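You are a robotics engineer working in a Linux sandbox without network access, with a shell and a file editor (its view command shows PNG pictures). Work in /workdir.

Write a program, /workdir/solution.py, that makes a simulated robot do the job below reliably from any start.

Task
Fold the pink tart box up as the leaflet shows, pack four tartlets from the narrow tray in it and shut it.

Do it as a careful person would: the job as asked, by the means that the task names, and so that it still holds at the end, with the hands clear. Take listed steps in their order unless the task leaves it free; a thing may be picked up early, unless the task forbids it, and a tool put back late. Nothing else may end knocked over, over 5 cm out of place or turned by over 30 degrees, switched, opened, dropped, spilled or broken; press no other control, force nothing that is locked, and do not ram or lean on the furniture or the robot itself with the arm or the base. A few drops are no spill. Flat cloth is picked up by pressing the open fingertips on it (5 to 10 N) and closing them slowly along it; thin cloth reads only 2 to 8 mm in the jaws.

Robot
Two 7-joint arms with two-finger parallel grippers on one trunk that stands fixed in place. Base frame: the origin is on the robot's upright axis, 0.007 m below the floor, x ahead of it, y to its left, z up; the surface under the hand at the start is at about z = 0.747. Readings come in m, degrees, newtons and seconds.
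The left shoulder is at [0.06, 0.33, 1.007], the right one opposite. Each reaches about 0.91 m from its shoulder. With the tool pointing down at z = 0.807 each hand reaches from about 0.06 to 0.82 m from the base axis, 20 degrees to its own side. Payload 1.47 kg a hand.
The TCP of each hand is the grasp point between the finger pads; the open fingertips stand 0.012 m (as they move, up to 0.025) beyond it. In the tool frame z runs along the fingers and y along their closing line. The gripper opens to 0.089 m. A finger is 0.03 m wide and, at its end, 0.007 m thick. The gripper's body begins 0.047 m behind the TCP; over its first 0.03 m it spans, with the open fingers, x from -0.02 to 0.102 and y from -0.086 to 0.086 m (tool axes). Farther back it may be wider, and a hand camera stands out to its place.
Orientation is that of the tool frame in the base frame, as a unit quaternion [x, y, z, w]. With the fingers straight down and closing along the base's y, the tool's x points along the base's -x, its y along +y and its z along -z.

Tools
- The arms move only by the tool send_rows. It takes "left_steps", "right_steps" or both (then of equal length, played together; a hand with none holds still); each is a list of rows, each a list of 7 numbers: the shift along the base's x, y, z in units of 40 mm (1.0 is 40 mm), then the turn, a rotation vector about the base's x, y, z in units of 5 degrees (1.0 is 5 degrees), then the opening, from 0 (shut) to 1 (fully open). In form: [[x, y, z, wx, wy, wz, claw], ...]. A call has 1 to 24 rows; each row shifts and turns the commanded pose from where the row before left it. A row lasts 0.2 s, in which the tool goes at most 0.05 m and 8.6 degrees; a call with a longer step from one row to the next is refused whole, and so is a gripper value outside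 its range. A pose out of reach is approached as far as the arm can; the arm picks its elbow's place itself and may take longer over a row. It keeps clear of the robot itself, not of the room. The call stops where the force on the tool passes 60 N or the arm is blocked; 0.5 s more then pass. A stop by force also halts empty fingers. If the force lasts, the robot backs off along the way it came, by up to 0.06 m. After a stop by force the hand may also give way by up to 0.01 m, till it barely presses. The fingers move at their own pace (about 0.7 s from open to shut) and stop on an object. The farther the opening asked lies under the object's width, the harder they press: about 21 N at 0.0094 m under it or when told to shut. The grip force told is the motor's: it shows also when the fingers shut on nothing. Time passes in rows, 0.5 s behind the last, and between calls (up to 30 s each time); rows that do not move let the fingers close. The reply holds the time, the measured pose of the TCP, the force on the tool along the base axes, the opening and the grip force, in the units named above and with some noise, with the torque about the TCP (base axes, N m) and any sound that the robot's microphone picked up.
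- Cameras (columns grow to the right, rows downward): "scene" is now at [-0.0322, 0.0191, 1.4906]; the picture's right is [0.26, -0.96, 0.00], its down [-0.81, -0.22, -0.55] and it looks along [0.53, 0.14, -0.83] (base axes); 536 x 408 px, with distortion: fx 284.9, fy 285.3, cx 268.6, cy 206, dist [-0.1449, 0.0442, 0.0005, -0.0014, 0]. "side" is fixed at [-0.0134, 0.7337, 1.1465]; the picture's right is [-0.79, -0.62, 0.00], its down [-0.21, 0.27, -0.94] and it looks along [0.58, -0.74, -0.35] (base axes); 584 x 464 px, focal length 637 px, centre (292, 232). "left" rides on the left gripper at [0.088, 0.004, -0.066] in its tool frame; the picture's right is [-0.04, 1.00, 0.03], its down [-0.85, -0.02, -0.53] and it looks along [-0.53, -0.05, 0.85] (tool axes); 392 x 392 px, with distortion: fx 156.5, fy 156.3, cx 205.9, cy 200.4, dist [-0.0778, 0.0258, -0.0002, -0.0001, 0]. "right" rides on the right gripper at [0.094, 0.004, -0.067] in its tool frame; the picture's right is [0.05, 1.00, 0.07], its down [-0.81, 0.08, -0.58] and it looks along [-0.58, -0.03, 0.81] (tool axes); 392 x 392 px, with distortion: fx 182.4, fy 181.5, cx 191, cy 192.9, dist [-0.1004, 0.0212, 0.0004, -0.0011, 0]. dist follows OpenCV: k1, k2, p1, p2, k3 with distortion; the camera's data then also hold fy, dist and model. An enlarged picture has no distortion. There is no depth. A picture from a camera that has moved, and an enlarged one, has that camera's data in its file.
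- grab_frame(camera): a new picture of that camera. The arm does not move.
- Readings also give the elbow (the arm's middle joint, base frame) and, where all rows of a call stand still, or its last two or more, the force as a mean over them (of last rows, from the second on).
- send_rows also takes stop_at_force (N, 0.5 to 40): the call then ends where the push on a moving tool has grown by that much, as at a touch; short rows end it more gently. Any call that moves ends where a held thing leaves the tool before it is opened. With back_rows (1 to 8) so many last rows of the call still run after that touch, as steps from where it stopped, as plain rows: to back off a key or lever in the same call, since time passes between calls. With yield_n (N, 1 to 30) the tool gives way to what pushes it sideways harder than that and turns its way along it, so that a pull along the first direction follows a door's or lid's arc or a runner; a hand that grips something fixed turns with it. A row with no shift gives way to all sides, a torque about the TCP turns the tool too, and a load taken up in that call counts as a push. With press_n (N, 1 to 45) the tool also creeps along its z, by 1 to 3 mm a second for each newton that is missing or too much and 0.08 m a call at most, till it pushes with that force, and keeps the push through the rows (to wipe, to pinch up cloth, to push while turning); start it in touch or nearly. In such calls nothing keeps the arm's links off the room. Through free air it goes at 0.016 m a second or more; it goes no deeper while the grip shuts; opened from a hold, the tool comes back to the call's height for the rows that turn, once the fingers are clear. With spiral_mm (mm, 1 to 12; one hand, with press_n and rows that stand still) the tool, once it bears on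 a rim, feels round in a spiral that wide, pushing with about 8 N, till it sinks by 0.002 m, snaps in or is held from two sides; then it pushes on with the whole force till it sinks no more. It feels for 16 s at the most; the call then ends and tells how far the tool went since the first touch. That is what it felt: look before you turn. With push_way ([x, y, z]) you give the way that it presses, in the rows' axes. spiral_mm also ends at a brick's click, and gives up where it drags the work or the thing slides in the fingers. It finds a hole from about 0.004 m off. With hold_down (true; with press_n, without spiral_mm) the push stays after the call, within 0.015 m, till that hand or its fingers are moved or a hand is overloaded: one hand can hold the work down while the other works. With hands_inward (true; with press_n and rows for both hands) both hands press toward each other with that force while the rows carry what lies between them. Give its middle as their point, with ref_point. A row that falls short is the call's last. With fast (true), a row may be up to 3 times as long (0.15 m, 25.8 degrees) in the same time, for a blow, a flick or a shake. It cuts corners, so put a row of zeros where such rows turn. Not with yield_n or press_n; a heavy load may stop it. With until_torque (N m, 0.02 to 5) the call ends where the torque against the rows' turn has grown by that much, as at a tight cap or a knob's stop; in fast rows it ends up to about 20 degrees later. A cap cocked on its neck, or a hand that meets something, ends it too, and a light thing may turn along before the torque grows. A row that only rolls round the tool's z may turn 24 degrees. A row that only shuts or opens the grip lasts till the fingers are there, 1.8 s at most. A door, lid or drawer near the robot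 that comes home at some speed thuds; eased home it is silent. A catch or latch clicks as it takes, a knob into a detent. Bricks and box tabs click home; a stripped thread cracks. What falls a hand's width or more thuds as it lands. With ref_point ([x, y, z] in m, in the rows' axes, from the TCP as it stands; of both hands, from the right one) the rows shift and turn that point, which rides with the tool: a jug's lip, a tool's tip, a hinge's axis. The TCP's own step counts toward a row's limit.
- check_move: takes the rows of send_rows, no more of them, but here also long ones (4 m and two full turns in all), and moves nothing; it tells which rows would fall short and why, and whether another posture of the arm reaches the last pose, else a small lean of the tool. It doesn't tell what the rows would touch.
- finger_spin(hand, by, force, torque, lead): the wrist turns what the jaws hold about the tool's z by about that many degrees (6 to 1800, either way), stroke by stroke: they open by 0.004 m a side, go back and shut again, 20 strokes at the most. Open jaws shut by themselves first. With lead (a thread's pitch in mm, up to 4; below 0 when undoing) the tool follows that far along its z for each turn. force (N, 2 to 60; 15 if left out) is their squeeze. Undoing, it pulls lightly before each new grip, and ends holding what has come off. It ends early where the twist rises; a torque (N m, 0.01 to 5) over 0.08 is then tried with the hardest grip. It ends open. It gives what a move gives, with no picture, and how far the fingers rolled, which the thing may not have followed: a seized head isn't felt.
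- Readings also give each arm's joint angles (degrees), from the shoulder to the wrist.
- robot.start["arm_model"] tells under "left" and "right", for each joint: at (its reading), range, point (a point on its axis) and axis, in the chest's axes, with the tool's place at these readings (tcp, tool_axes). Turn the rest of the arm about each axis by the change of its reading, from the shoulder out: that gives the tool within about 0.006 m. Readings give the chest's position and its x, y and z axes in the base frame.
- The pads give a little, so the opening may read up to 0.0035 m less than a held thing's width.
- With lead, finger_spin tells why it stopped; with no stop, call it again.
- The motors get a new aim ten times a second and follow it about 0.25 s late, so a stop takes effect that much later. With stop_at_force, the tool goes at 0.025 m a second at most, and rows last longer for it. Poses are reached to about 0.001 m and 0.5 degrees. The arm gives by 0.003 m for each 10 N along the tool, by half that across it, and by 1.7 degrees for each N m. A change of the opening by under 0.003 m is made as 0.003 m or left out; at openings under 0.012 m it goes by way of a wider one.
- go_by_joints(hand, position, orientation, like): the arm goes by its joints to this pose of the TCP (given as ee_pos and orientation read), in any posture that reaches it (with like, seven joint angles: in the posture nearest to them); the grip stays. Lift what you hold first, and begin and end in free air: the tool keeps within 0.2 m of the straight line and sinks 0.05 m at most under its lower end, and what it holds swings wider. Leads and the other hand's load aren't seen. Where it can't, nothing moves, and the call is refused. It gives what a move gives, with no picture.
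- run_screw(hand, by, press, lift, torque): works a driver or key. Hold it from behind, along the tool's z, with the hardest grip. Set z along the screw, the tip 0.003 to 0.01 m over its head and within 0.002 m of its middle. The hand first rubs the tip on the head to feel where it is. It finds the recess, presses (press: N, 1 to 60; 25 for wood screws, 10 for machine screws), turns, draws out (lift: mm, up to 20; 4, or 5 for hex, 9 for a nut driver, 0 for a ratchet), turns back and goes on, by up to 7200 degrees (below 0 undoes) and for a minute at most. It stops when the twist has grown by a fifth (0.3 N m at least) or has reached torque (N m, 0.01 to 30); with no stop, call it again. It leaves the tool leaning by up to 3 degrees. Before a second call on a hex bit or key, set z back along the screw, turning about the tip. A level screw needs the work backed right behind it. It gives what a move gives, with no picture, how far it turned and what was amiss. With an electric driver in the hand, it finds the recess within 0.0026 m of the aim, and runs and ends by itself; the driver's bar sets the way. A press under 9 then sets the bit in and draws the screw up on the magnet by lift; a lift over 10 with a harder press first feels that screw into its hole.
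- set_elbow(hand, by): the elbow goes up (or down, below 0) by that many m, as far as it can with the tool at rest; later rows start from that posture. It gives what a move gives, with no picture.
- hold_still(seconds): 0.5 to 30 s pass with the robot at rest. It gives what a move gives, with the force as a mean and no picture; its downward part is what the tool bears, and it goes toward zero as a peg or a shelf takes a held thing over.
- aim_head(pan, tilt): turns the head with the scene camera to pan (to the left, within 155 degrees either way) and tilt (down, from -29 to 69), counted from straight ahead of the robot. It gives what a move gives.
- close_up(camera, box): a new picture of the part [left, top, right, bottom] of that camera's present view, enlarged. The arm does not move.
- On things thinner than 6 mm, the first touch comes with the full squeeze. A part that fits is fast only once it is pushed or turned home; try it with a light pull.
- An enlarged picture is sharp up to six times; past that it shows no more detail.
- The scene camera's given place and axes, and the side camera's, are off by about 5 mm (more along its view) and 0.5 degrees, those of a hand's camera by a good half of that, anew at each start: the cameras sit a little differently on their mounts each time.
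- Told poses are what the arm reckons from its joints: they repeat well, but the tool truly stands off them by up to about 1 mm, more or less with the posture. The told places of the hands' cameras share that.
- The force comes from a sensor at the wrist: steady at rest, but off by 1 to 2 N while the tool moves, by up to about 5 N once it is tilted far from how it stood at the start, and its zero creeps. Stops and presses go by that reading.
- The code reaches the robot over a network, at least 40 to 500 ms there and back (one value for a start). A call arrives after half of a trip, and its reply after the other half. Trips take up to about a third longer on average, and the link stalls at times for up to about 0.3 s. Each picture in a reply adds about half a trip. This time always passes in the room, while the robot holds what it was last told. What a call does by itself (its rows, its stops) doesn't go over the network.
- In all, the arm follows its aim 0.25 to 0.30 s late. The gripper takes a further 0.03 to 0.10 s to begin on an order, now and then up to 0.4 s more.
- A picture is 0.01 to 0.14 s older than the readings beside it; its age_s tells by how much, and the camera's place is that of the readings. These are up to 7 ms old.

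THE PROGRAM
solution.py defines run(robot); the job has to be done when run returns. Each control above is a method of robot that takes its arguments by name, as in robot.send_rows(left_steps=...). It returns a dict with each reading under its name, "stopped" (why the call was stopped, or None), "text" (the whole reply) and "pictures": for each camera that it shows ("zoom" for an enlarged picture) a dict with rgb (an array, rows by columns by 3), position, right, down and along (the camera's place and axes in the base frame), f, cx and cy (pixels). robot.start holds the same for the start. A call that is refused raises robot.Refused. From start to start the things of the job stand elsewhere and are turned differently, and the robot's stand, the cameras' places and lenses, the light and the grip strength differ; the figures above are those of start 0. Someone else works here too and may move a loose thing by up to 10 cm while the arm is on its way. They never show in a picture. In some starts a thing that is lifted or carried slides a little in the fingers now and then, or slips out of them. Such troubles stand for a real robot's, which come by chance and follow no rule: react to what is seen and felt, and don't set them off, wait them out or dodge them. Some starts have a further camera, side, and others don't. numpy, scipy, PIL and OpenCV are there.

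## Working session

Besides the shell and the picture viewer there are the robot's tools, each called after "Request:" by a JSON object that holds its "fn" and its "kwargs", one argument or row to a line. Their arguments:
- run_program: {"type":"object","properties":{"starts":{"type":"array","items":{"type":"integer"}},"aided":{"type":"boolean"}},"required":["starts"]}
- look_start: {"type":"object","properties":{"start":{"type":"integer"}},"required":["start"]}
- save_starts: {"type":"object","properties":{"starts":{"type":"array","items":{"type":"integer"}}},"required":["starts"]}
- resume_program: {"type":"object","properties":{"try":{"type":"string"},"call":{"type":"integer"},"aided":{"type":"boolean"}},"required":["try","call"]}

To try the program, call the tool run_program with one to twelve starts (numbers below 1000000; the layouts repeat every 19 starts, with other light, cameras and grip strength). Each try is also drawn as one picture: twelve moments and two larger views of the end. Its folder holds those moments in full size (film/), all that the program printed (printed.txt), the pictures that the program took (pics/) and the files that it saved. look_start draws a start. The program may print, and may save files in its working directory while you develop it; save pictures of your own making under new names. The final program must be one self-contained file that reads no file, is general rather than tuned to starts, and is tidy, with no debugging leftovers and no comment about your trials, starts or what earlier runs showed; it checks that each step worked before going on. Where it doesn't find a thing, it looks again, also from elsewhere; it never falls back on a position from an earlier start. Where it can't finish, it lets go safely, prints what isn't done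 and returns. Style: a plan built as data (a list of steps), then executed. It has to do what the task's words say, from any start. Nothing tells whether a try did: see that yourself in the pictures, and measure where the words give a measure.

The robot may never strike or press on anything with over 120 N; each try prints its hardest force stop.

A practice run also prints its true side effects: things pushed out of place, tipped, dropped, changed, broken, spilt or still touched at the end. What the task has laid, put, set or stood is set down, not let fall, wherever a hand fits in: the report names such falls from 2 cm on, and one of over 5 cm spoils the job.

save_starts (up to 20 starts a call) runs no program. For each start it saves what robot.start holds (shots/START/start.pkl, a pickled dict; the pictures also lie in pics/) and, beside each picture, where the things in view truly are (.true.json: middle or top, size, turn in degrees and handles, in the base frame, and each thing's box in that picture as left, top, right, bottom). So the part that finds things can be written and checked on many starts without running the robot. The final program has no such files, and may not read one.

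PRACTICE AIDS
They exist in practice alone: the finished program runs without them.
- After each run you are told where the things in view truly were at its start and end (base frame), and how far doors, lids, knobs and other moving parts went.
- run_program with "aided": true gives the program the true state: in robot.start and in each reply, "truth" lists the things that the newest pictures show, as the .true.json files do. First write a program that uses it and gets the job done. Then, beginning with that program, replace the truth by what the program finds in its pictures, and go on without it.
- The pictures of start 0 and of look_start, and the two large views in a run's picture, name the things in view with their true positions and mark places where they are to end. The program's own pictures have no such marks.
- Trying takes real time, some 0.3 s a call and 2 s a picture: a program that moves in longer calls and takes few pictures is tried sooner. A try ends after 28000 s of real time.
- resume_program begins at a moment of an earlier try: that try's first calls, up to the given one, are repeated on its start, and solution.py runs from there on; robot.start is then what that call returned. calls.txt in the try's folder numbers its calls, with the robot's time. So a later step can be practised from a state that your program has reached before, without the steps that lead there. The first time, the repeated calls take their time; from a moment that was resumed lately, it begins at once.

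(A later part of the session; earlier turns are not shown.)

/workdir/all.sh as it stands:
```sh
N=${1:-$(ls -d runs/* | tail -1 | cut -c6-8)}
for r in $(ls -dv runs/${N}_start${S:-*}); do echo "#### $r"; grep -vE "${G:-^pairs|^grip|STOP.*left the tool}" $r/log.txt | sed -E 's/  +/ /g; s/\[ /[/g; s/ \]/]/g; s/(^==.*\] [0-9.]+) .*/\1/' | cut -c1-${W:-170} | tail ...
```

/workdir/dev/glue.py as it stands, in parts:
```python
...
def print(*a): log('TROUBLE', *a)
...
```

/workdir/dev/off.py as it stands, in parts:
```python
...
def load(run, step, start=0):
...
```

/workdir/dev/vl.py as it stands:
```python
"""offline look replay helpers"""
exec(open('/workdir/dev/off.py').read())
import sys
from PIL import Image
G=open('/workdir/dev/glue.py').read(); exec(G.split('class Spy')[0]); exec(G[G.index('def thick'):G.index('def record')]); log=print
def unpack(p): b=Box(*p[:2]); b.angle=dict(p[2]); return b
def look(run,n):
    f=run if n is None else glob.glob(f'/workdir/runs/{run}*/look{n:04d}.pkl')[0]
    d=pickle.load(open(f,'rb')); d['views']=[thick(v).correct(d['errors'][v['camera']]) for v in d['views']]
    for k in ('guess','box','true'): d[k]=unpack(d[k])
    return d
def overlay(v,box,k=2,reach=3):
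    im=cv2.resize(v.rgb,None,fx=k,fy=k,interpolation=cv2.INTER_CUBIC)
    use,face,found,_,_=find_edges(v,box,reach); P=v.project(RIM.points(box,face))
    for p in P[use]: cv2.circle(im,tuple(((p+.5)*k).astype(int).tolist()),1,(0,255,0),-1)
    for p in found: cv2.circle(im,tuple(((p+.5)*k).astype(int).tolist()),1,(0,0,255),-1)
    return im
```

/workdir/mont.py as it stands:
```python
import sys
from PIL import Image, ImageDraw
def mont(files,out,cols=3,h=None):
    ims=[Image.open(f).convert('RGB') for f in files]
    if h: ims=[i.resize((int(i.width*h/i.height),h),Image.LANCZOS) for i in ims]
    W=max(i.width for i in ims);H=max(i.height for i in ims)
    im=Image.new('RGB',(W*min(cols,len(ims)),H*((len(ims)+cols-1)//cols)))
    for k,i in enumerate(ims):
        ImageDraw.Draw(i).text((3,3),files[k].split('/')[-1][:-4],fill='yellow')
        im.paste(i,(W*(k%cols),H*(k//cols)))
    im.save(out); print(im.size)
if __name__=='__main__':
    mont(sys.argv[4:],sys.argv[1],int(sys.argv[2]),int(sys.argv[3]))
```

View /workdir/v/m.png

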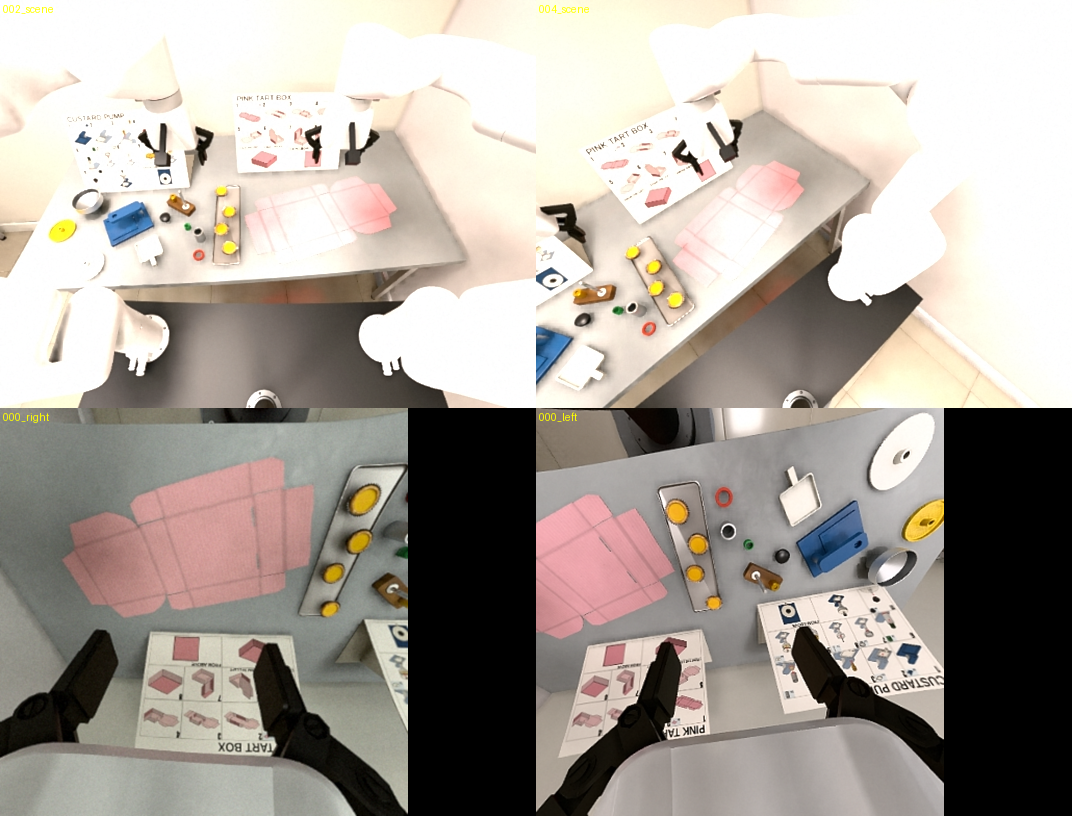

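```bash
cd /workdir && ls runs/091_start37/pics | grep png | tr '\n' ' '; cat runs/091_start37/calls.txt | head -12; python3 mont.py v/m.png 2 408 runs/091_start37/pics/000_scene.png runs/091_start37/pics/007_zoom.png runs/091_start37/pics/006_scene.png runs/091_start37/pics/000_side.png; ls shots | tr '\n' ' '
```

```text
000_left.png 000_right.png 000_scene.png 000_side.png 002_scene.png 004_scene.png 006_scene.png 007_zoom.png 008_left.png 009_right.png 015_scene.png 017_scene.png 019_scene.png 020_zoom.png 021_left.png 022_right.png 024_scene.png 026_scene.png 028_scene.png 029_zoom.png 030_left.png 031_right.png 033_scene.png 035_scene.png 037_scene.png 038_zoom.png 039_left.png 040_right.png 042_scene.png 044_scene.png 046_scene.png 047_zoom.png 1 1.2 s aim_head
2 1.3 s grab_frame
3 3.5 s aim_head
4 3.7 s grab_frame
5 6.4 s aim_head
6 6.5 s grab_frame
7 7.2 s close_up
8 7.5 s grab_frame
9 7.7 s grab_frame
10 9.9 s go_by_joints
11 12.5 s go_by_joints
12 13.6 s send_rows
(1072, 816)
0 1 10 11 12 13 14 15 16 17 18 2 3 4 5 6 7 8 9 
```

View /workdir/v/m.png

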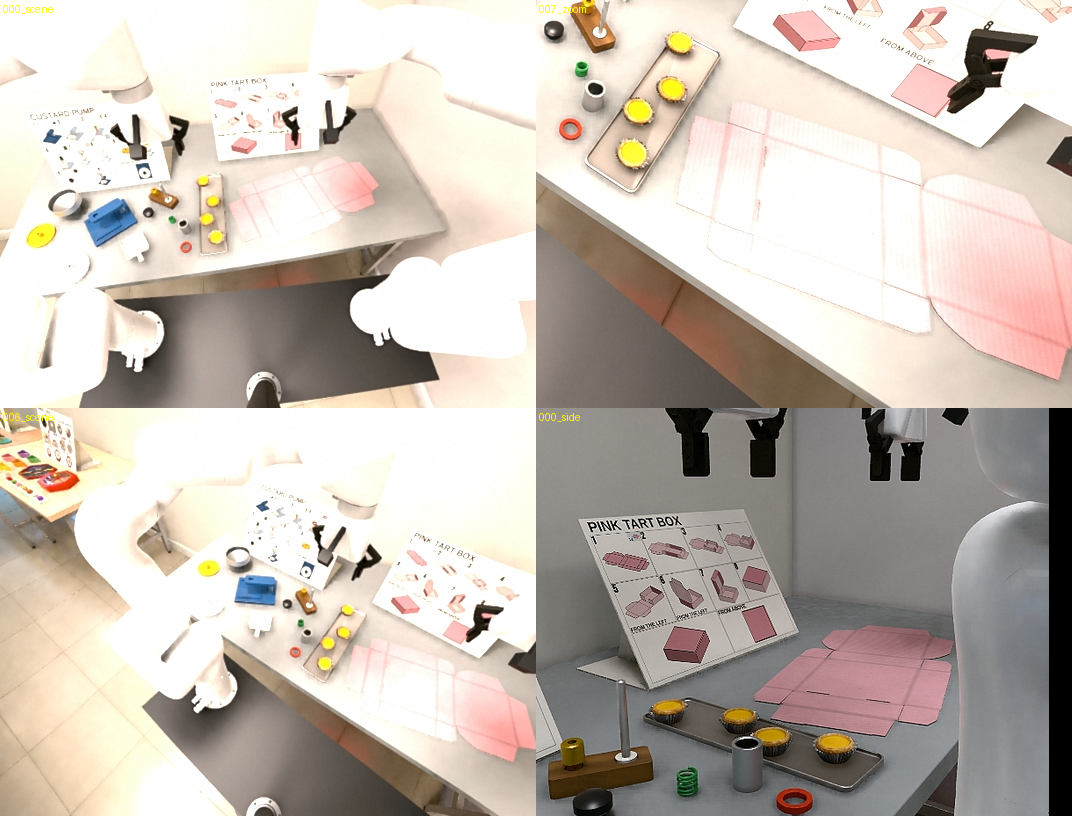

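Request:
{"fn": "save_starts", "kwargs": {
  "starts": [100,101,102,103,104,105,106,107,108,109,110,111,112,113,114,115,116,117,118,119]
}}

```text
shots/100: start.pkl, pics/000_scene.true.json, pics/000_right.true.json, pics/000_left.true.json, pics/000_side.true.json
shots/101: start.pkl, pics/000_scene.true.json, pics/000_right.true.json, pics/000_left.true.json, pics/000_side.true.json
shots/102: start.pkl, pics/000_scene.true.json, pics/000_right.true.json, pics/000_left.true.json, pics/000_side.true.json
shots/103: start.pkl, pics/000_scene.true.json, pics/000_right.true.json, pics/000_left.true.json, pics/000_side.true.json
shots/104: start.pkl, pics/000_scene.true.json, pics/000_right.true.json, pics/000_left.true.json, pics/000_side.true.json
shots/105: start.pkl, pics/000_scene.true.json, pics/000_right.true.json, pics/000_left.true.json, pics/000_side.true.json
shots/106: start.pkl, pics/000_scene.true.json, pics/000_right.true.json, pics/000_left.true.json, pics/000_side.true.json
shots/107: start.pkl, pics/000_scene.true.json, pics/000_right.true.json, pics/000_left.true.json, pics/000_side.true.json
shots/108: start.pkl, pics/000_scene.true.json, pics/000_right.true.json, pics/000_left.true.json, pics/000_side.true.json
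shots/109: start.pkl, pics/000_scene.true.json, pics/000_right.true.json, pics/000_left.true.json, pics/000_side.true.json
shots/110: start.pkl, pics/000_scene.true.json, pics/000_right.true.json, pics/000_left.true.json, pics/000_side.true.json
shots/111: start.pkl, pics/000_scene.true.json, pics/000_right.true.json, pics/000_left.true.json, pics/000_side.true.json
shots/112: start.pkl, pics/000_scene.true.json, pics/000_right.true.json, pics/000_left.true.json, pics/000_side.true.json
shots/113: start.pkl, pics/000_scene.true.json, pics/000_right.true.json, pics/000_left.true.json, pics/000_side.true.json
shots/114: start.pkl, pics/000_scene.true.json, pics/000_right.true.json, pics/000_left.true.json, pics/000_side.true.json
shots/115: start.pkl, pics/000_scene.true.json, pics/000_right.true.json, pics/000_left.true.json, pics/000_side.true.json
shots/116: start.pkl, pics/000_scene.true.json, pics/000_right.true.json, pics/000_left.true.json, pics/000_side.true.json
shots/117: start.pkl, pics/000_scene.true.json, pics/000_right.true.json, pics/000_left.true.json, pics/000_side.true.json
shots/118: start.pkl, pics/000_scene.true.json, pics/000_right.true.json, pics/000_left.true.json, pics/000_side.true.json
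shots/119: start.pkl, pics/000_scene.true.json, pics/000_right.true.json, pics/000_left.true.json, pics/000_side.true.json
```

Request:
{"fn": "save_starts", "kwargs": {
  "starts": [120,121,122,123,124,125,126,127,128,129,130,131,132,133,134,135,136,137,138,37]
}}

```text
shots/120: start.pkl, pics/000_scene.true.json, pics/000_right.true.json, pics/000_left.true.json, pics/000_side.true.json
shots/121: start.pkl, pics/000_scene.true.json, pics/000_right.true.json, pics/000_left.true.json, pics/000_side.true.json
shots/122: start.pkl, pics/000_scene.true.json, pics/000_right.true.json, pics/000_left.true.json, pics/000_side.true.json
shots/123: start.pkl, pics/000_scene.true.json, pics/000_right.true.json, pics/000_left.true.json, pics/000_side.true.json
shots/124: start.pkl, pics/000_scene.true.json, pics/000_right.true.json, pics/000_left.true.json, pics/000_side.true.json
shots/125: start.pkl, pics/000_scene.true.json, pics/000_right.true.json, pics/000_left.true.json, pics/000_side.true.json
shots/126: start.pkl, pics/000_scene.true.json, pics/000_right.true.json, pics/000_left.true.json, pics/000_side.true.json
shots/127: start.pkl, pics/000_scene.true.json, pics/000_right.true.json, pics/000_left.true.json, pics/000_side.true.json
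shots/128: start.pkl, pics/000_scene.true.json, pics/000_right.true.json, pics/000_left.true.json, pics/000_side.true.json
shots/129: start.pkl, pics/000_scene.true.json, pics/000_right.true.json, pics/000_left.true.json, pics/000_side.true.json
shots/130: start.pkl, pics/000_scene.true.json, pics/000_right.true.json, pics/000_left.true.json, pics/000_side.true.json
shots/131: start.pkl, pics/000_scene.true.json, pics/000_right.true.json, pics/000_left.true.json, pics/000_side.true.json
shots/132: start.pkl, pics/000_scene.true.json, pics/000_right.true.json, pics/000_left.true.json, pics/000_side.true.json
shots/133: start.pkl, pics/000_scene.true.json, pics/000_right.true.json, pics/000_left.true.json, pics/000_side.true.json
shots/134: start.pkl, pics/000_scene.true.json, pics/000_right.true.json, pics/000_left.true.json, pics/000_side.true.json
shots/135: start.pkl, pics/000_scene.true.json, pics/000_right.true.json, pics/000_left.true.json, pics/000_side.true.json
shots/136: start.pkl, pics/000_scene.true.json, pics/000_right.true.json, pics/000_left.true.json, pics/000_side.true.json
shots/137: start.pkl, pics/000_scene.true.json, pics/000_right.true.json, pics/000_left.true.json, pics/000_side.true.json
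shots/138: start.pkl, pics/000_scene.true.json, pics/000_right.true.json, pics/000_left.true.json, pics/000_side.true.json
shots/37: start.pkl, pics/000_scene.true.json, pics/000_right.true.json, pics/000_left.true.json, pics/000_side.true.json
```

```bash
cd /workdir && cat > dev/l1.py <<'E'
import glob,json,numpy as np
from PIL import Image, ImageDraw
ds=sorted(glob.glob('shots/*'),key=lambda d:int(d[6:]))
ims=[]
for d in ds:
    im=Image.open(d+'/pics/000_scene.png').convert('RGB').resize((160,120),Image.LANCZOS); ImageDraw.Draw(im).text((2,2),d[6:],fill='blue'); ims.append(im)
C=10;out=Image.new('RGB',(160*C,120*((len(ims)+C-1)//C)))
for k,i in enumerate(ims): out.paste(i,(160*(k%C),120*(k//C)))
out.save('v/m.png')
E
python3 dev/l1.py
```

```text
(no output)
```

View /workdir/v/m.png

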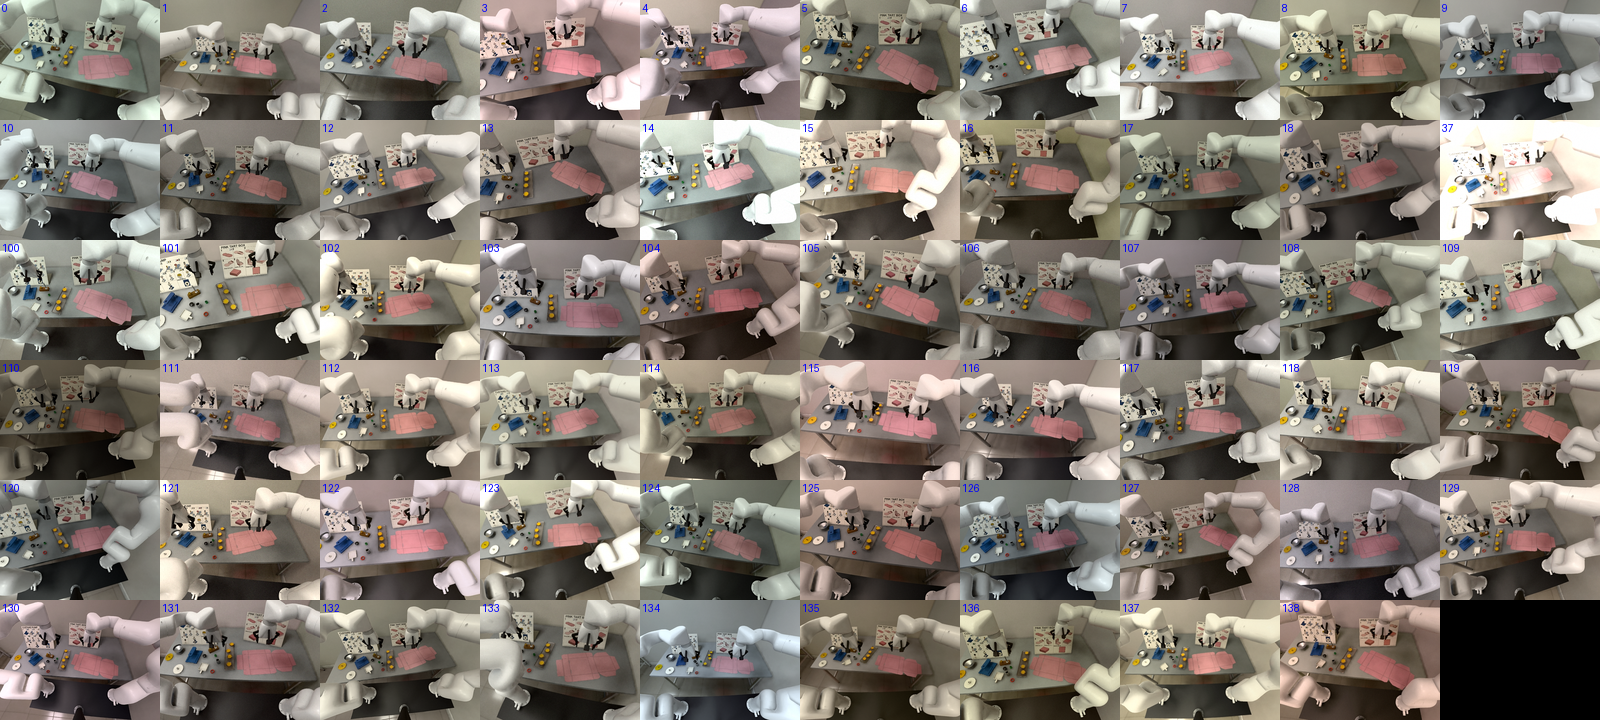

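```bash
cd /workdir && cat dev/v2.py; head -20 dev/lib.py 2>/dev/null; ls dev; cat > dev/l2.py <<'E'
import glob,json,numpy as np
from PIL import Image, ImageDraw
ds=sorted(glob.glob('shots/*'),key=lambda d:int(d[6:]))+sorted(glob.glob('runs/081*')+glob.glob('runs/091*'))
for cam in ('scene','left','right','side'):
    r=[]
    for d in ds:
        try: a=np.array(Image.open(d+f'/pics/000_{cam}.png').convert('RGB'))
        except: print('no',d,cam); continue
        r.append((round((a.max(2)>=252).mean(),2),round(a.mean()),d.split('/')[1]))
    r.sort(); print(cam,[(float(a),b,c) for a,b,c in r[-7:]]); r.sort(key=lambda x:x[1]); print('   dark',[(b,c) for a,b,c in r[:4]])
E
python3 dev/l2.py
```

```text
"""replay looks: v2.py run-prefix... ; env WRONG=1 starts unsure creases from wrong angles"""
exec(open('/workdir/dev/vl.py').read())
import os
def record(*a): global SH; SH=a[-1]
E=[]; exec(os.environ.get('X',''))
for r in sys.argv[1:]:
  for f in sorted(glob.glob(f'/workdir/runs/{r}*/look*.pkl')):
    d=look(f,None)
    if d['step']==0 or (os.environ.get('WRONG') and not d['unsure']): continue
    e=Eyes(None); e.errors=d['errors']; V=list(d['views']); e.close_up=lambda *a:V[0]; e.view=lambda c:V[Eyes.CAMERAS.index(c)]
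    g=d['guess']; t=d['true']; g=g.folded({k:t.angle[k] for k in ('back wall','lid','flap') if k not in d['unsure']})
    if os.environ.get('WRONG'): g=g.folded({k:(20 if t.angle[k]>50 else 80) for k in d['unsure'][:1]})
    try: b=e.follow(g,d['unsure'])
    except Trouble: print(f[14:],'LOST',SH); continue
    x=np.r_[(b.middle-t.middle)[:2],b.yaw-t.yaw]; E.append([*x,SH]); off=[f"{k}={b.angle[k]:.0f}/{t.angle[k]:.0f}" for k in d['unsure'] if abs(b.angle[k]-t.angle[k])>7]
    if np.abs(x*[1,1,3]).max()>2.5 or off: print(f[14:-4],d['step'],x,round(SH,2),*off)
E=np.array(E); print(len(E),'mean',E.mean(0).round(2).tolist(),'sd',E.std(0).round(2).tolist(),'min share',E[:,3].min())
e1.py
e2.py
e3.py
e4.py
glue.py
k1.py
l1.py
lay.py
lib0.py
m1.py
off.py
ortho.npy
p1.py
rescan.py
t.py
truth_eyes.py
v1.py
v2.py
v3.py
vl.py
x.py
x_close.py
scene [(0.08, 140, '123'), (0.1, 139, '3'), (0.14, 153, '15'), (0.18, 163, '091_start27'), (0.21, 173, '14'), (0.65, 215, '091_start37'), (0.65, 215, '37')]
   dark [(71, '110'), (97, '091_start36'), (97, '104'), (97, '135')]
left [(0.03, 148, '37'), (0.04, 126, '117'), (0.04, 129, '107'), (0.04, 133, '116'), (0.09, 149, '091_start23'), (0.14, 148, '123'), (0.14, 166, '109')]
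   dark [(86, '126'), (89, '091_start36'), (93, '104'), (93, '135')]
right [(0.01, 141, '7'), (0.01, 146, '122'), (0.02, 140, '109'), (0.03, 124, '100'), (0.05, 138, '123'), (0.06, 137, '081_start28'), (0.19, 169, '15')]
   dark [(52, '132'), (76, '120'), (85, '081_start20'), (87, '135')]
side [(0.01, 141, '123'), (0.02, 121, '091_start36'), (0.02, 122, '114'), (0.02, 134, '101'), (0.02, 135, '112'), (0.03, 114, '132'), (0.03, 144, '111')]
   dark [(78, '120'), (85, '9'), (91, '081_start22'), (91, '081_start32')]
```

```bash
cd /workdir && for s in 27 41; do W=260 S=$s T=200 G='^$|^pairs' bash all.sh 091 | awk '/== 8 /{p=1} p' | head -14; done
```

```text
== 8 raise the front wall True t=396 real=531 call=271 [471.9 -191.4 738.1] 181.4
(0.9,35.7)30.6/1.4/57.3 ! 289 heard: click, click
 STOP stopped in row 18 (left hand): the held thing left the tool; the commanded pose is now the measured one
 STOP stopped in row 2 (right hand): the force on the tool passed its limit at 82 N (the readings are from after the stop); the commanded pose is now the measured one
TROUBLE lock the inner wall over the ears: the right hand stopped in row 2 (right hand): the force on the tool passed its limit at 82 N (the readings are from after the stop); the commanded pose is now the measured one
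 look 295 0.89 [-0.8 0.6 0.7 -0.1] fw=91/90 wt=50/93 iw=42/86
TROUBLE lock the inner wall over the ears: the right hand finds no free way
 look 300 0.95 [-1. 0.6 0.7 0.2] fw=91/90 wt=49/93 iw=46/86
(0.8,35.3)89.5/93.1/86.1 
 STOP stopped in row 17 (right hand): the force on the tool passed its limit at 90 N (the readings are from after the stop) (hand on the other arm); the commanded pose is now the measured one
TROUBLE lock the inner wall over the ears: the right hand stopped in row 17 (right hand): the force on the tool passed its limit at 90 N (the readings are from after the stop) (hand on the other arm); the commanded pose is now the measured one
 STOP stopped in row 4 (left hand): the arm was blocked (hand on the other arm); the commanded pose is now the measured one
TROUBLE lock the inner wall over the ears: the left hand stopped in row 4 (left hand): the arm was blocked (hand on the other arm); the commanded pose is now the measured one
 STOP stopped in row 4 (right hand): the force on the tool passed its limit at 61 N (the readings are from after the stop) (hand on the other arm); the commanded pose is now the measured one
== 8 raise the front wall True t=652 real=775 call=317 [418.5 -261.4 736.6] 181.6
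(1.0,35.9)33.4/1.4/55.5 ! 349 heard: click, click
 STOP stopped in row 15 (left hand): the held thing left the tool; the commanded pose is now the measured one
(4.3,35.3)89.6/95.1/85.4 
 STOP stopped in row 1 (right hand): the force on the tool passed its limit at 60 N (the readings are from after the stop); the commanded pose is now the measured one
TROUBLE lock the inner wall over the ears: the left hand stopped in row 1 (right hand): the force on the tool passed its limit at 60 N (the readings are from after the stop); the commanded pose is now the measured one
 look 357 0.83 [-0.9 -19.4 0.1 -0.3] fw=61/90 wt=81/96 iw=31/84
TROUBLE lock the inner wall over the ears: the box has been moved
 look 366 0.82 [-0.7 1.4 0.1 0.] fw=92/90 wt=82/96 iw=31/84
(0.5,39.0)89.5/95.6/83.6 
 STOP stopped in row 15 (right hand): the force on the tool passed its limit at 60 N (the readings are from after the stop); the commanded pose is now the measured one
TROUBLE lock the inner wall over the ears: the right hand stopped in row 15 (right hand): the force on the tool passed its limit at 60 N (the readings are from after the stop); the commanded pose is now the measured one
 look 397 0.83 [-0.8 -10.3 0.1 0.] fw=75/90 wt=80/96 iw=33/84
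(0.6,34.3)89.5/95.5/83.7 look 410 0.67 [0.1 2.5 0.1 0.] 
```

```bash
cd /workdir && sed -E 's/  +/ /g; s/\[ /[/g' runs/091_start27/calls_log.txt | awk '$1>=283 && $1<=294'; echo; sed -E 's/  +/ /g; s/\[ /[/g' runs/091_start41/calls_log.txt | awk '$1>=338 && $1<=356'; grep -h "left the tool" runs/091_*/log.txt | sed -E 's/row [0-9]+//' | sort | uniq -c
```

```text
286 send_rows 24 L 6.1 [513. -89.6 814.2] [-1.1 1.2 0. ] 40.8 [471.7 -216.2 754.5] [-1.3 0.2 35.4] 89.5
287 send_rows 24 L 5.3 [513. -107.9 797.3] [-3. -1.1 14.3] 28.1 [471.7 -216.2 754.5] [-1.1 -0.4 35.7] 89.5
288 send_rows 22 L 5.6 [513.1 -103.5 778.8] [-1.6 -1.3 0.1] 7.2 [471.7 -216.2 754.5] [-1.3 0. 35.8] 89.5
289 send_rows 18 R 4.4 [514.3 -101.7 778.9] [-0.9 2.5 2.7] 6.7 [399.8 -108.8 817.8] [-3.9 -3.2 9.8] 0.0
290 send_rows 1 L 0.8 [514.4 -101.9 778.9] [2.3 2.4 0.6] 6.7 [399.9 -109. 817.7] [-3.9 -2.5 9. ] 0.0
291 send_rows 2 R 1.1 [514.8 -101.3 778.8] [0.1 1.4 1.3] 6.7 [401.2 -107.5 817.4] [-2.9 -2.3 8.8] 0.0
292 send_rows 4 L 2.2 [524.2 -84.2 806.9] [22.2 0.4 -51.3] 29.5 [407. -98. 833.5] [-22.5 -0.8 51. ] 0.0

338 send_rows 1 R 1.3 [299.9 419.3 1065.4] [-0.6 -1.5 0.7] 40.0 [417. -207. 753.] [0.9 2.4 34.8] 89.6
339 send_rows 1 R 1.2 [299.9 419.2 1065.5] [-0.5 -1.5 0.5] 40.0 [416.8 -207. 752.8] [-0.2 -1.5 35.6] 89.6
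340 send_rows 1 R 1.3 [299.9 419.2 1065.5] [-0.6 -1.4 0.5] 40.0 [416.7 -207. 752.8] [-1.5 0.7 36.5] 89.6
341 go_by_joints 0 L 3.4 [456.1 -7.8 842.6] [-0.7 -0.1 0.6] 40.0 [416.7 -207. 752.8] [-1.4 0.8 36.5] 89.6
342 send_rows 1 L 1.7 [456.4 -7.5 843.2] [-0.5 -0.3 0.5] 0.0 [416.7 -207. 752.8] [-1.6 0.7 36.6] 89.6
346 send_rows 24 L 8.5 [459.9 -77.8 812.8] [-0.3 1.3 0.5] 40.0 [416.7 -207. 752.8] [-1.6 0.5 36.7] 89.6
347 send_rows 24 L 6.6 [460.7 -94.4 790.2] [-0.8 -2.2 4.6] 22.4 [416.7 -207. 752.8] [-1.5 0.4 37.4] 89.6
348 send_rows 22 L 7.1 [460.2 -92.9 777.4] [-0.8 -3.9 0.2] 6.8 [416.8 -207.2 752.8] [-1.3 0.2 36.5] 89.6
349 send_rows 15 R 4.3 [461.3 -91.3 777.4] [0.2 -1.4 -0.4] 6.4 [347. -105.2 815. ] [-1.8 -0.2 3.8] 0.0
350 send_rows 1 L 1.2 [460.7 -91. 778.1] [1.4 -1.1 -0.9] 6.4 [346.9 -104.8 815. ] [-2.4 0.3 4.1] 0.0
351 send_rows 2 R 1.6 [460.2 -90.9 778.2] [1. -1.1 -0.8] 6.4 [347. -104.4 814.3] [-4.4 -1.8 35.9] 0.0
352 send_rows 2 L 1.1 [460. -91. 778.4] [-0.7 -1.3 0.5] 10.4 [347.4 -103.5 814.7] [-0.7 -0.2 3.5] 0.0
353 send_rows 4 L 2.0 [460.1 -91.1 843.1] [-0.3 -1.2 0.6] 30.4 [347.4 -103.4 814.7] [-0.9 -0.2 2.8] 0.0
354 send_rows 4 R 2.1 [460.6 -91.5 843.4] [-0.2 -1.1 0.2] 30.4 [337.1 -125. 874.3] [-0.3 0.1 0.4] 30.0
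     34   STOP stopped in  (left hand): the held thing left the tool; the commanded pose is now the measured one
      1   STOP stopped in  (right hand): the held thing left the tool; the commanded pose is now the measured one
      1 TROUBLE pack tartlet 3: the left hand stopped in  (left hand): the held thing left the tool; the commanded pose is now the measured one
```

```bash
cd /workdir && grep -h -o "heard:.*" runs/0[89]*/log.txt | sort | uniq -c; grep "roll_over" runs/091_*/log.txt runs/090_*/log.txt | sed -E 's/  +/ /g; s/\[ /[/g; s/\.( |\])/\1/g; s/runs.0..._?start//; s/.log.txt.pairs//'
```

```text
     13 heard: click, click
      1 heard: thud
23 9.2 left roll_over()f seat_tabs(20,-25) [-36 -7 40 145 36 45 66] [38 16 0 123 49 30 -1] gap 14.0
24 6.9 left roll_over()f seat_tabs(20,-25) [12 8 4 134 32 38 79] [-2 20 28 123 36 31 -4] gap 14.0
27 7.6 left roll_over()f seat_tabs(20,-45) [-45 5 53 138 25 39 77] [8 22 25 118 34 29 4] gap 21.0
27 7.6 left roll_over()f seat_tabs(20,-25) [-33 5 43 138 27 38 78] [28 21 3 116 46 36 -6] gap 14.0
27 11.1 left roll_over()f seat_tabs(20,-45) [-31 14 54 133 14 32 98] [-22 18 43 128 31 32 -5] gap 20.0
27 7.5 left roll_over()f seat_tabs(20,-45) [-42 6 51 138 25 38 80] [7 23 25 118 34 31 1] gap 21.0
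30 6.7 left roll_over()f seat_tabs(20,-25) [12 8 7 132 31 38 83] [-17 22 42 123 27 31 1] gap 14.0
34 7.2 left roll_over()f seat_tabs(20,-25) [-18 6 21 134 27 43 71] [34 26 -0 109 45 35 0] gap 14.0
35 6.8 left roll_over()f seat_tabs(20,-45) [-36 11 59 134 16 34 97] [-23 16 45 128 31 33 -4] gap 21.0
41 13.2 left roll_over()f seat_tabs(28,-45) [109 -68 -89 121 131 -60 -51] [-5 30 49 122 5 18 34] gap 30.0
41 11.6 left roll_over()f seat_tabs(20,-25) [-41 -8 53 147 41 42 67] [32 13 4 129 52 29 -7] gap 14.0
41 11.8 left roll_over()f seat_tabs(20,-25) [-41 -8 53 147 41 42 67] [32 13 4 129 52 29 -7] gap 14.0
41 11.8 left roll_over()f seat_tabs(28,-25) [117 -66 -87 126 128 -55 -38] [7 14 32 131 43 23 1] gap 19.0
41 10.3 left roll_over()f seat_tabs(20,-25) [-28 -8 48 148 42 39 74] [28 7 3 136 54 31 -13] gap 14.0
41 12.2 left roll_over()f seat_tabs(28,-25) [120 -67 -87 126 126 -55 -33] [5 11 32 134 46 25 -3] gap 17.0
41 11.8 left roll_over()f seat_tabs(20,-25) [-16 -5 39 147 40 36 79] [27 5 1 138 53 32 -15] gap 14.0
41 11.9 left roll_over()f seat_tabs(20,-25) [-16 -5 39 147 40 36 79] [27 5 1 138 53 33 -15] gap 14.0
41 12.3 left roll_over()f seat_tabs(20,-25) [-26 -10 50 149 45 38 76] [27 4 2 139 54 32 -15] gap 14.0
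41 16.5 left roll_over()f seat_tabs(28,-45) [129 -62 -85 131 122 -48 -17] [-1 2 29 142 53 32 -16] gap 11.0
41 11.5 left roll_over()f seat_tabs(20,-25) [-28 -6 49 147 41 37 77] [27 7 2 136 53 32 -14] gap 14.0
41 11.7 left roll_over()f seat_tabs(20,-25) [-15 -5 37 147 39 36 78] [27 7 2 136 53 32 -14] gap 14.0
```

```bash
cd /workdir && for s in 36 29 23; do W=200 S=$s T=200 G='^$|STOP.*left the tool|^pairs' bash all.sh 091 | awk '/== 3 /{p=1} p' | grep -v '^ look [0-9]* 0.[6-9][0-9] \[[^]]*\] $' | cut -c1-190 | uniq | head -32; done
```

```text
== 3 raise the far side True t=225 real=278 call=158 [469. -167.1 746.] 182.2
(1.5,31.7)-12.3 look 180 0.91 [-1.4 0.9 0.1 0.2] nbe=85/84
== 4 turn in the near back ear True t=257 real=325 call=181 [473.5 -165.9 746.] 182.1
 look 191 0.80 [-0.7 0.7 0.2 0.] fbe=80/83
== 5 turn in the far back ear True t=275 real=357 call=192 [474.3 -166.2 746.] 182.0
(1.5,33.3)-12.3 look 216 0.76 [1.1 1.1 0.2 -0.4] nfe=51/87
TROUBLE turn in the near front ear: not yet as it should be
 look 226 0.77 [0.1 1.2 0.3 -0.3] nfe=53/88
TROUBLE turn in the near front ear: not yet as it should be
 look 236 0.77 [-0. 1.1 0.3 -0.3] nfe=54/88
TROUBLE turn in the near front ear: not yet as it should be
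 look 246 0.77 [-0.1 1. 0.2 -0.3] nfe=54/88
TROUBLE turn in the near front ear: not yet as it should be
 look 256 0.77 [0. 0.9 0.2 -0.3] nfe=54/88
TROUBLE turn in the near front ear: not yet as it should be
== 6 turn in the near front ear False t=381 real=532 call=257 [475.2 -164.2 746.] 182.2
== 3 raise the far side True t=235 real=283 call=162 [437.8 -137.4 736.] 181.9
(0.9,32.6)-18.0 (1.3,34.3)-18.0 (0.5,32.4)-18.0 (0.9,32.3)-18.0 (1.0,34.1)-18.0 (1.3,34.5)-18.0 
(2.2,34.3)-18.0 look 253 0.96 [-1. 0.6 0.2 -0.2] nbe=85/87
== 4 turn in the near back ear True t=363 real=440 call=254 [482. -169.4 736.] 182.2
 look 264 0.91 [-2.4 1.2 0.3 0.2] fs=79/70 fbe=91/94
TROUBLE turn in the far back ear: not yet as it should be
 look 274 0.71 [-1.1 1. 0.3 -0.2] fs=79/70 fbe=92/94
== 5 turn in the far back ear True t=396 real=502 call=275 [473.3 -167. 736.] 178.0
(1.6,31.6)-18.0 look 299 0.85 [-0.9 0.7 0.2 -0.2] fs=79/70 nfe=84/88
== 6 turn in the near front ear True t=435 real=550 call=300 [475.3 -164.5 736.] 178.2
 look 310 0.82 [-1.1 0.6 0.3 -0.3] fs=79/44 ffe=-10/-3
TROUBLE turn in the far front ear: not yet as it should be
 look 320 0.84 [-1. 0.6 0.3 -0.3] fs=79/43 ffe=-9/-3
TROUBLE turn in the far front ear: not yet as it should be
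 look 330 0.84 [-0.8 0.7 0.4 -0.3] fs=79/42 ffe=-11/-2
TROUBLE turn in the far front ear: not yet as it should be
 look 340 0.86 [-0.9 0.7 0.3 -0.3] fs=79/42 ffe=-11/-2
TROUBLE turn in the far front ear: not yet as it should be
 look 350 0.83 [-1. 0.6 0.3 -0.2] fs=79/41 ffe=-12/-2
TROUBLE turn in the far front ear: not yet as it should be
== 7 turn in the far front ear False t=524 real=678 call=351 [476.1 -164.3 736.] 178.5
== 3 raise the far side True t=216 real=271 call=154 [422.9 -165.4 747.] 181.5
(0.4,34.6)-12.2 (1.3,32.4)-12.2 (0.3,31.9)-12.2 (1.3,32.8)-12.2 (0.3,31.7)-12.2 (0.8,32.5)-12.2 TROUBLE turn in the near back ear: the hands do not both fit at the box
 look 226 0.99 [0.6 0.8 0.7 -0.] nbe=-11/-12
(1.5,31.9)-12.2 (1.6,32.5)-12.2 (0.4,32.5)-12.2 (1.2,34.8)-12.2 (1.0,34.3)-12.2 (0.2,34.0)-12.2 
(0.3,34.5)-12.2 look 313 0.96 [0.4 1.1 0.7 0.1] nbe=85/86
== 4 turn in the near back ear True t=470 real=615 call=314 [431.8 -217.7 747.] 181.9
 look 324 0.91 [-0.2 1.1 0.7 0.1] fbe=86/84
== 5 turn in the far back ear True t=488 real=644 call=325 [431.3 -217.8 747.] 182.0
(0.8,35.6)-9.7 look 347 0.80 [0.1 1.1 0.8 0.] nfe=78/85
== 6 turn in the near front ear True t=524 real=688 call=348 [431. -216. 747.] 182.0
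 look 358 0.88 [-0.2 0.8 0.9 0.] ffe=86/85
== 7 turn in the far front ear True t=542 real=717 call=359 [430.9 -216.3 747.] 182.0
(0.8,3.4)0.0/-0.1/0.1 (7.9,5.0)0.0/-0.1/0.0 (9.1,5.6)0.8/0.8/0.8 (7.5,2.1)-0.0/14.5/14.7 (7.1,4.8)0.2/-0.0/-0.0 (8.4,7.3)-0.0/9.8/42.0 look 377 0.88 [-0. 0.4 0.9 -0.] iw=18/19
(1.4,33.9)0.0/-0.5/18.9 (1.2,35.8)0.0/-0.5/17.6 (0.9,38.3)0.0/-0.5/17.6 (1.3,35.1)0.0/-0.5/18.9 look 424 0.79 [0. 0.1 1.2 0.] fw=29/33 wt=34/2 iw=30/56
== 8 raise the front wall True t=653 real=862 call=425 [428.9 -217.8 747.] 182.0
(0.7,37.5)33.0/1.4/56.1 ! 442 heard: click, click
(0.5,26.9)90.4/90.7/89.8 == 9 lock the inner wall over the ears True t=701 real=941 call=450 [426.3 -214.5 747.] 182.8 ns=89 fs=89 nfe=90 nbe=85 ffe=90 fbe=86 fw=90 wt=88 iw=92
== 10 make room round the lid True t=724 real=977 call=464 [441. -54.8 747.] 182.4
(0.7,32.2)0.0/0.0/0.0 (2.1,4.2)0.0/-0.0/-0.0 (8.5,1.9)0.0/-0.0/-0.0 (8.0,1.7)0.0/-0.0/1.1 (7.1,0.7)0.0/-0.0/19.5 (8.2,2.6)0.0/-0.0/6.8 (3.4,1.2)0.0/-0.0/48.5 look 491 0.96 [0. 0.5 1.1 0.2] f
 look 506 0.91 [0.2 0.9 1.1 0.] bw=4/4 f=32/35
== 11 raise the back wall and the lid True t=801 real=1113 call=507 [441.9 -54.8 747.] 182.5
(4.8,33.5)0.3 (3.3,4.7)-0.0 (8.4,4.8)0.0 (8.4,7.5)0.9 (7.6,-0.4)16.1 (7.6,4.8)2.1 (9.2,4.7)40.1 look 550 0.95 [-0.8 1.1 0.7 0.2] nw=16/18
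TROUBLE fold the near wing: the hands do not both fit at the box
 look 557 0.95 [-0.1 0.9 0.7 0.2] nw=16/18
TROUBLE fold the near wing: the hands do not both fit at the box
 look 560 0.94 [-0. 0.8 0.7 0.2] nw=16/18
TROUBLE fold the near wing: the hands do not both fit at the box
 look 563 0.95 [-0. 0.9 0.7 0.2] nw=16/18
TROUBLE fold the near wing: the hands do not both fit at the box
 look 566 0.94 [-0. 0.9 0.7 0.2] nw=16/18
TROUBLE fold the near wing: the hands do not both fit at the box
== 12 fold the near wing False t=900 real=1332 call=567 [456.4 -35.2 747.] 182.5
```

```bash
cd /workdir && W=330 S=29 T=200 G='^$|STOP.*left the tool' bash all.sh 091 | awk '/== 0 /{p=1} /== 7/{p=0} p' | grep -v '^ look [0-9]* 0.[6-9][0-9] \[[^]]*\] $' | sed -E 's/\.( |\])/\1/g' | uniq | head -36; python3 - <<'E'
import pickle,glob
for f in sorted(glob.glob('/workdir/runs/091_start29/look*.pkl')):
    d=pickle.load(open(f,'rb'))
    if 3<=d['step']<=7: print(f[-8:-4],d['step'],[round(d['true'][2][k]) for k in ('near side','far side','far back ear','far front ear')],end='; ')
E
```

```text
(0.6,4.6) == 0 find the blank and the tartlets True t=45 real=55 call=58 [511.8 -33.9 736] 163.4 
pairs 2.2 left peel(0,-1,8) pin(20,-56,0,89,90) [26 39 -2 82 15 75 35] [43 6 0 135 19 30 -81] gap 37.0
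(1.4,31.7)0.0 (0.7,4.0)-0.0 (8.1,6.1)-0.0 (8.1,6.5)0.8 (6.1,-0.7)15.3 (7.8,4.9)1.1 (8.3,3.8)40.3 look 84 0.88 [0.4 0 0.1 -0.4] ns=20/18
(4.9,4.7)152.7 look 97 0.88 [-0.3 0.6 0.1 -0.2] ns=86/90
== 1 raise the near side True t=122 real=147 call=98 [516.4 -33.2 736] 163.3
== 2 make room round the blank True t=146 real=176 call=113 [439.1 -132.7 736] 182.0
pairs 2.4 right peel(0,-1,8) pin(-20,56,0,89,90)f [52 23 7 112 -33 39 -95] [8 23 11 109 13 51 -80] gap 37.0
(3.9,35.9)0.0 (0.4,3.3)-0.0 (7.0,0.8)-0.0 (7.5,0.8)0.9 (6.7,0.4)20.0 (7.7,0.9)5.8 (4.5,1.1)47.6 look 148 0.91 [-0.9 0.8 0 -0.2] fs=18/23
(1.6,7.0)150.1 look 161 0.84 [-2.2 0.7 0.2 -0] fs=79/88
== 3 raise the far side True t=235 real=283 call=162 [437.8 -137.4 736] 181.9
pairs 9.0 right swing_ear(150,26,-45) pin(-20,0,-60) [30 20 16 120 19 27 -59] [43 14 -64 143 -133 -53 -105] gap 38.0
(0.9,32.6)-18.0 (1.3,34.3)-18.0 (0.5,32.4)-18.0 (0.9,32.3)-18.0 (1.0,34.1)-18.0 (1.3,34.5)-18.0 
pairs 5.5 right swing_ear(150,26,90) pin(-20,0,-60) [46 28 -3 106 27 34 -65] [-9 -15 -1 156 34 49 -36] gap 29.0
pairs 5.8 right swing_ear(150,26,90) pin(-20,0,-60) [42 28 3 107 23 33 -62] [-8 -15 -2 156 34 50 -36] gap 29.0
(2.2,34.3)-18.0 look 253 0.96 [-1 0.6 0.2 -0.2] nbe=85/87
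== 4 turn in the near back ear True t=363 real=440 call=254 [482 -169.4 736] 182.2
 look 264 0.91 [-2.4 1.2 0.3 0.2] fs=79/70 fbe=91/94
TROUBLE turn in the far back ear: not yet as it should be
 look 274 0.71 [-1.1 1 0.3 -0.2] fs=79/70 fbe=92/94
== 5 turn in the far back ear True t=396 real=502 call=275 [473.3 -167 736] 178.0
pairs 3.0 left swing_ear(150,0,90)f pin(20,0,35) [10 4 2 138 33 38 78] [48 11 4 125 -1 44 -130] gap 23.0
(1.6,31.6)-18.0 look 299 0.85 [-0.9 0.7 0.2 -0.2] fs=79/70 nfe=84/88
== 6 turn in the near front ear True t=435 real=550 call=300 [475.3 -164.5 736] 178.2
 look 310 0.82 [-1.1 0.6 0.3 -0.3] fs=79/44 ffe=-10/-3
TROUBLE turn in the far front ear: not yet as it should be
 look 320 0.84 [-1 0.6 0.3 -0.3] fs=79/43 ffe=-9/-3
TROUBLE turn in the far front ear: not yet as it should be
 look 330 0.84 [-0.8 0.7 0.4 -0.3] fs=79/42 ffe=-11/-2
TROUBLE turn in the far front ear: not yet as it should be
 look 340 0.86 [-0.9 0.7 0.3 -0.3] fs=79/42 ffe=-11/-2
TROUBLE turn in the far front ear: not yet as it should be
 look 350 0.83 [-1 0.6 0.3 -0.2] fs=79/41 ffe=-12/-2
TROUBLE turn in the far front ear: not yet as it should be
0119 3 [85, 0, 0, 0]; 0129 3 [84, 0, 0, 0]; 0148 3 [84, 23, 0, 0]; 0153 3 [84, 23, 0, 0]; 0161 3 [84, 88, -12, -12]; 0170 4 [84, 88, -12, -12]; 0178 4 [84, 88, -12, -12]; 0187 4 [84, 88, -12, -12]; 0195 4 [84, 88, -12, -12]; 0205 4 [84, 88, -12, -12]; 0214 4 [84, 88, -12, -12]; 0226 4 [84, 88, -12, -12]; 0232 4 [84, 79, -12, -12]; 0237 4 [84, 79, -12, -12]; 0247 4 [84, 79, -12, -12]; 0253 4 [85, 79, -12, -12]; 0258 5 [85, 79, -12, -12]; 0264 5 [85, 70, 94, -9]; 0268 5 [85, 70, 94, -9]; 0274 5 [85, 70, 94, -9]; 0285 6 [85, 70, 94, -9]; 0293 6 [85, 70, 94, -9]; 0299 6 [86, 70, 94, -9]; 0304 7 [86, 70, 94, -9]; 0310 7 [86, 44, 94, -3]; 0314 7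 [86, 44, 94, -3]; 0320 7 [86, 43, 94, -3]; 0324 7 [86, 43, 94, -3]; 0330 7 [86, 42, 94, -2]; 0334 7 [86, 42, 94, -2]; 0340 7 [86, 42, 94, -2]; 0344 7 [86, 42, 94, -2]; 0350 7 [86, 41, 94, -2]; 
```

```bash
cd /workdir && cat dev/p1.py; cat dev/lib0.py | head -20;  W=330 S=23 T=200 G='^$|STOP.*left the tool' bash all.sh 091 | awk '/== 11 /{p=1} p' | grep pairs | sed -E 's/\.( |\])/\1/g' | uniq | head
```

```text
"""offline planner test: p1.py run start[,start..] [first step] [last]"""
import sys
exec(open('/workdir/dev/off.py').read())
explain()
class Heard(list):
    def __contains__(s,k): return True
Job.sight=lambda s,h,spot: spot
Hand.grip_gently=lambda s: 48.
_fits=Job.fits
def fits(s,goal,choices):
    s.searched=1; keep=s.rig.asked; r=_fits(s,goal,choices); s.rig.asked=keep; return r
Job.fits=fits
def chain(job,rig,f,first,last,verbose=True):
    global log
    out=[]; rig.heard=Heard()
    for i,(name,act,args,_) in list(enumerate(PLAN))[first:last+1]:
        t=time.time(); rig.asked=[]; seen=[]; job.searched=0; b=job.box
        log=lambda *a: seen.append(a) or not verbose or len(seen)>2 or 'pairs' not in a[0] or print('   ',*a)
        try:
            if act is Job.pack:
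                k=np.argmin(job.blocked().any(0)); act(job,*args); S=place(job.box.frame(),SLOTS)
                job.tartlets[np.argmax(np.where(apart(job.tartlets,S)>13,job.tartlets[:,0],0))]=S[k]+22*UP; job.look()
            elif not act(job,*args): out.append(f'{i}:False')
            if b.distance(job.box)>1: out.append(f'{i}{"?"*job.searched}>{job.box.middle[0]:.0f},{job.box.middle[1]:.0f},{job.box.yaw:.0f}')
            if verbose: print(i,name,f'{time.time()-t:.1f}s',job.box.middle.round(),round(job.box.yaw))
        except Trouble as e:
            out.append(f'{i}:FAIL'); 
            if verbose:
                print(i,name,'TROUBLE',e)
                for h,m,n in rig.asked[-4:]:
                    if m and len(m[0]())>1: print('    ',h.name,m[0].shape.__name__,n,len(m[0]())); why(rig,h,m) if n<4 else 0
            if act is Job.pack: break
    return out
if __name__=='__main__':
    first=int(sys.argv[3]) if len(sys.argv)>3 else 1; last=int(sys.argv[4]) if len(sys.argv)>4 else 99
    for s in sys.argv[2].split(','):
        r,_,s=s.rpartition(':'); t=time.time()
        job,rig,f=load(int(r or sys.argv[1]),first-1,int(s)); b=job.box
        print(s,b.middle[:2].round(),round(b.yaw),*chain(job,rig,f,first,last,',' not in sys.argv[2]),f'({time.time()-t:.0f}s)',flush=True)
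import numpy as np, cv2, time
from scipy.spatial.transform import Rotation as Rot
from PIL import Image
np.set_printoptions(precision=4,suppress=True,linewidth=200)
A=lambda *a: np.array(a,float)
UP=A(0,0,1)
def unit(v): v=np.asarray(v,float); return v/np.linalg.norm(v)
def rot(axis,deg): return Rot.from_rotvec(unit(axis)*np.radians(deg)).as_matrix()
def frame(z,x):
    z=unit(z); x=unit(x-z*np.dot(x,z)); return np.column_stack([x,np.cross(z,x),z])
class Bot:
    def __init__(s,robot):
        s.r=robot; s.last=robot.start
        s.grip={h:min(1,robot.start[h+'_gripper_width']/0.0887) for h in('left','right')}
        for h in s.grip:
            if s.grip[h]<0.04: s.grip[h]=0
        s.cmd={h:s.pose(h) for h in('left','right')}
    def pose(s,h): return np.array(s.last[h+'_ee_pos']),Rot.from_quat(s.last[h+'_orientation']).as_matrix()
    def f(s,h): return np.array(s.last[h+'_ft_force'])
    def take(s,r):
pairs 11.4 right peel(88,1,8) pin(-40,-34,205,56) [39 40 12 92 45 25 -79] [-43 -41 51 161 55 57 52] gap 20.0
pairs 11.2 right peel(88,1,8) pin(-40,-34,205,56) [42 40 8 91 49 26 -80] [-44 -39 51 160 54 57 51] gap 20.0
```

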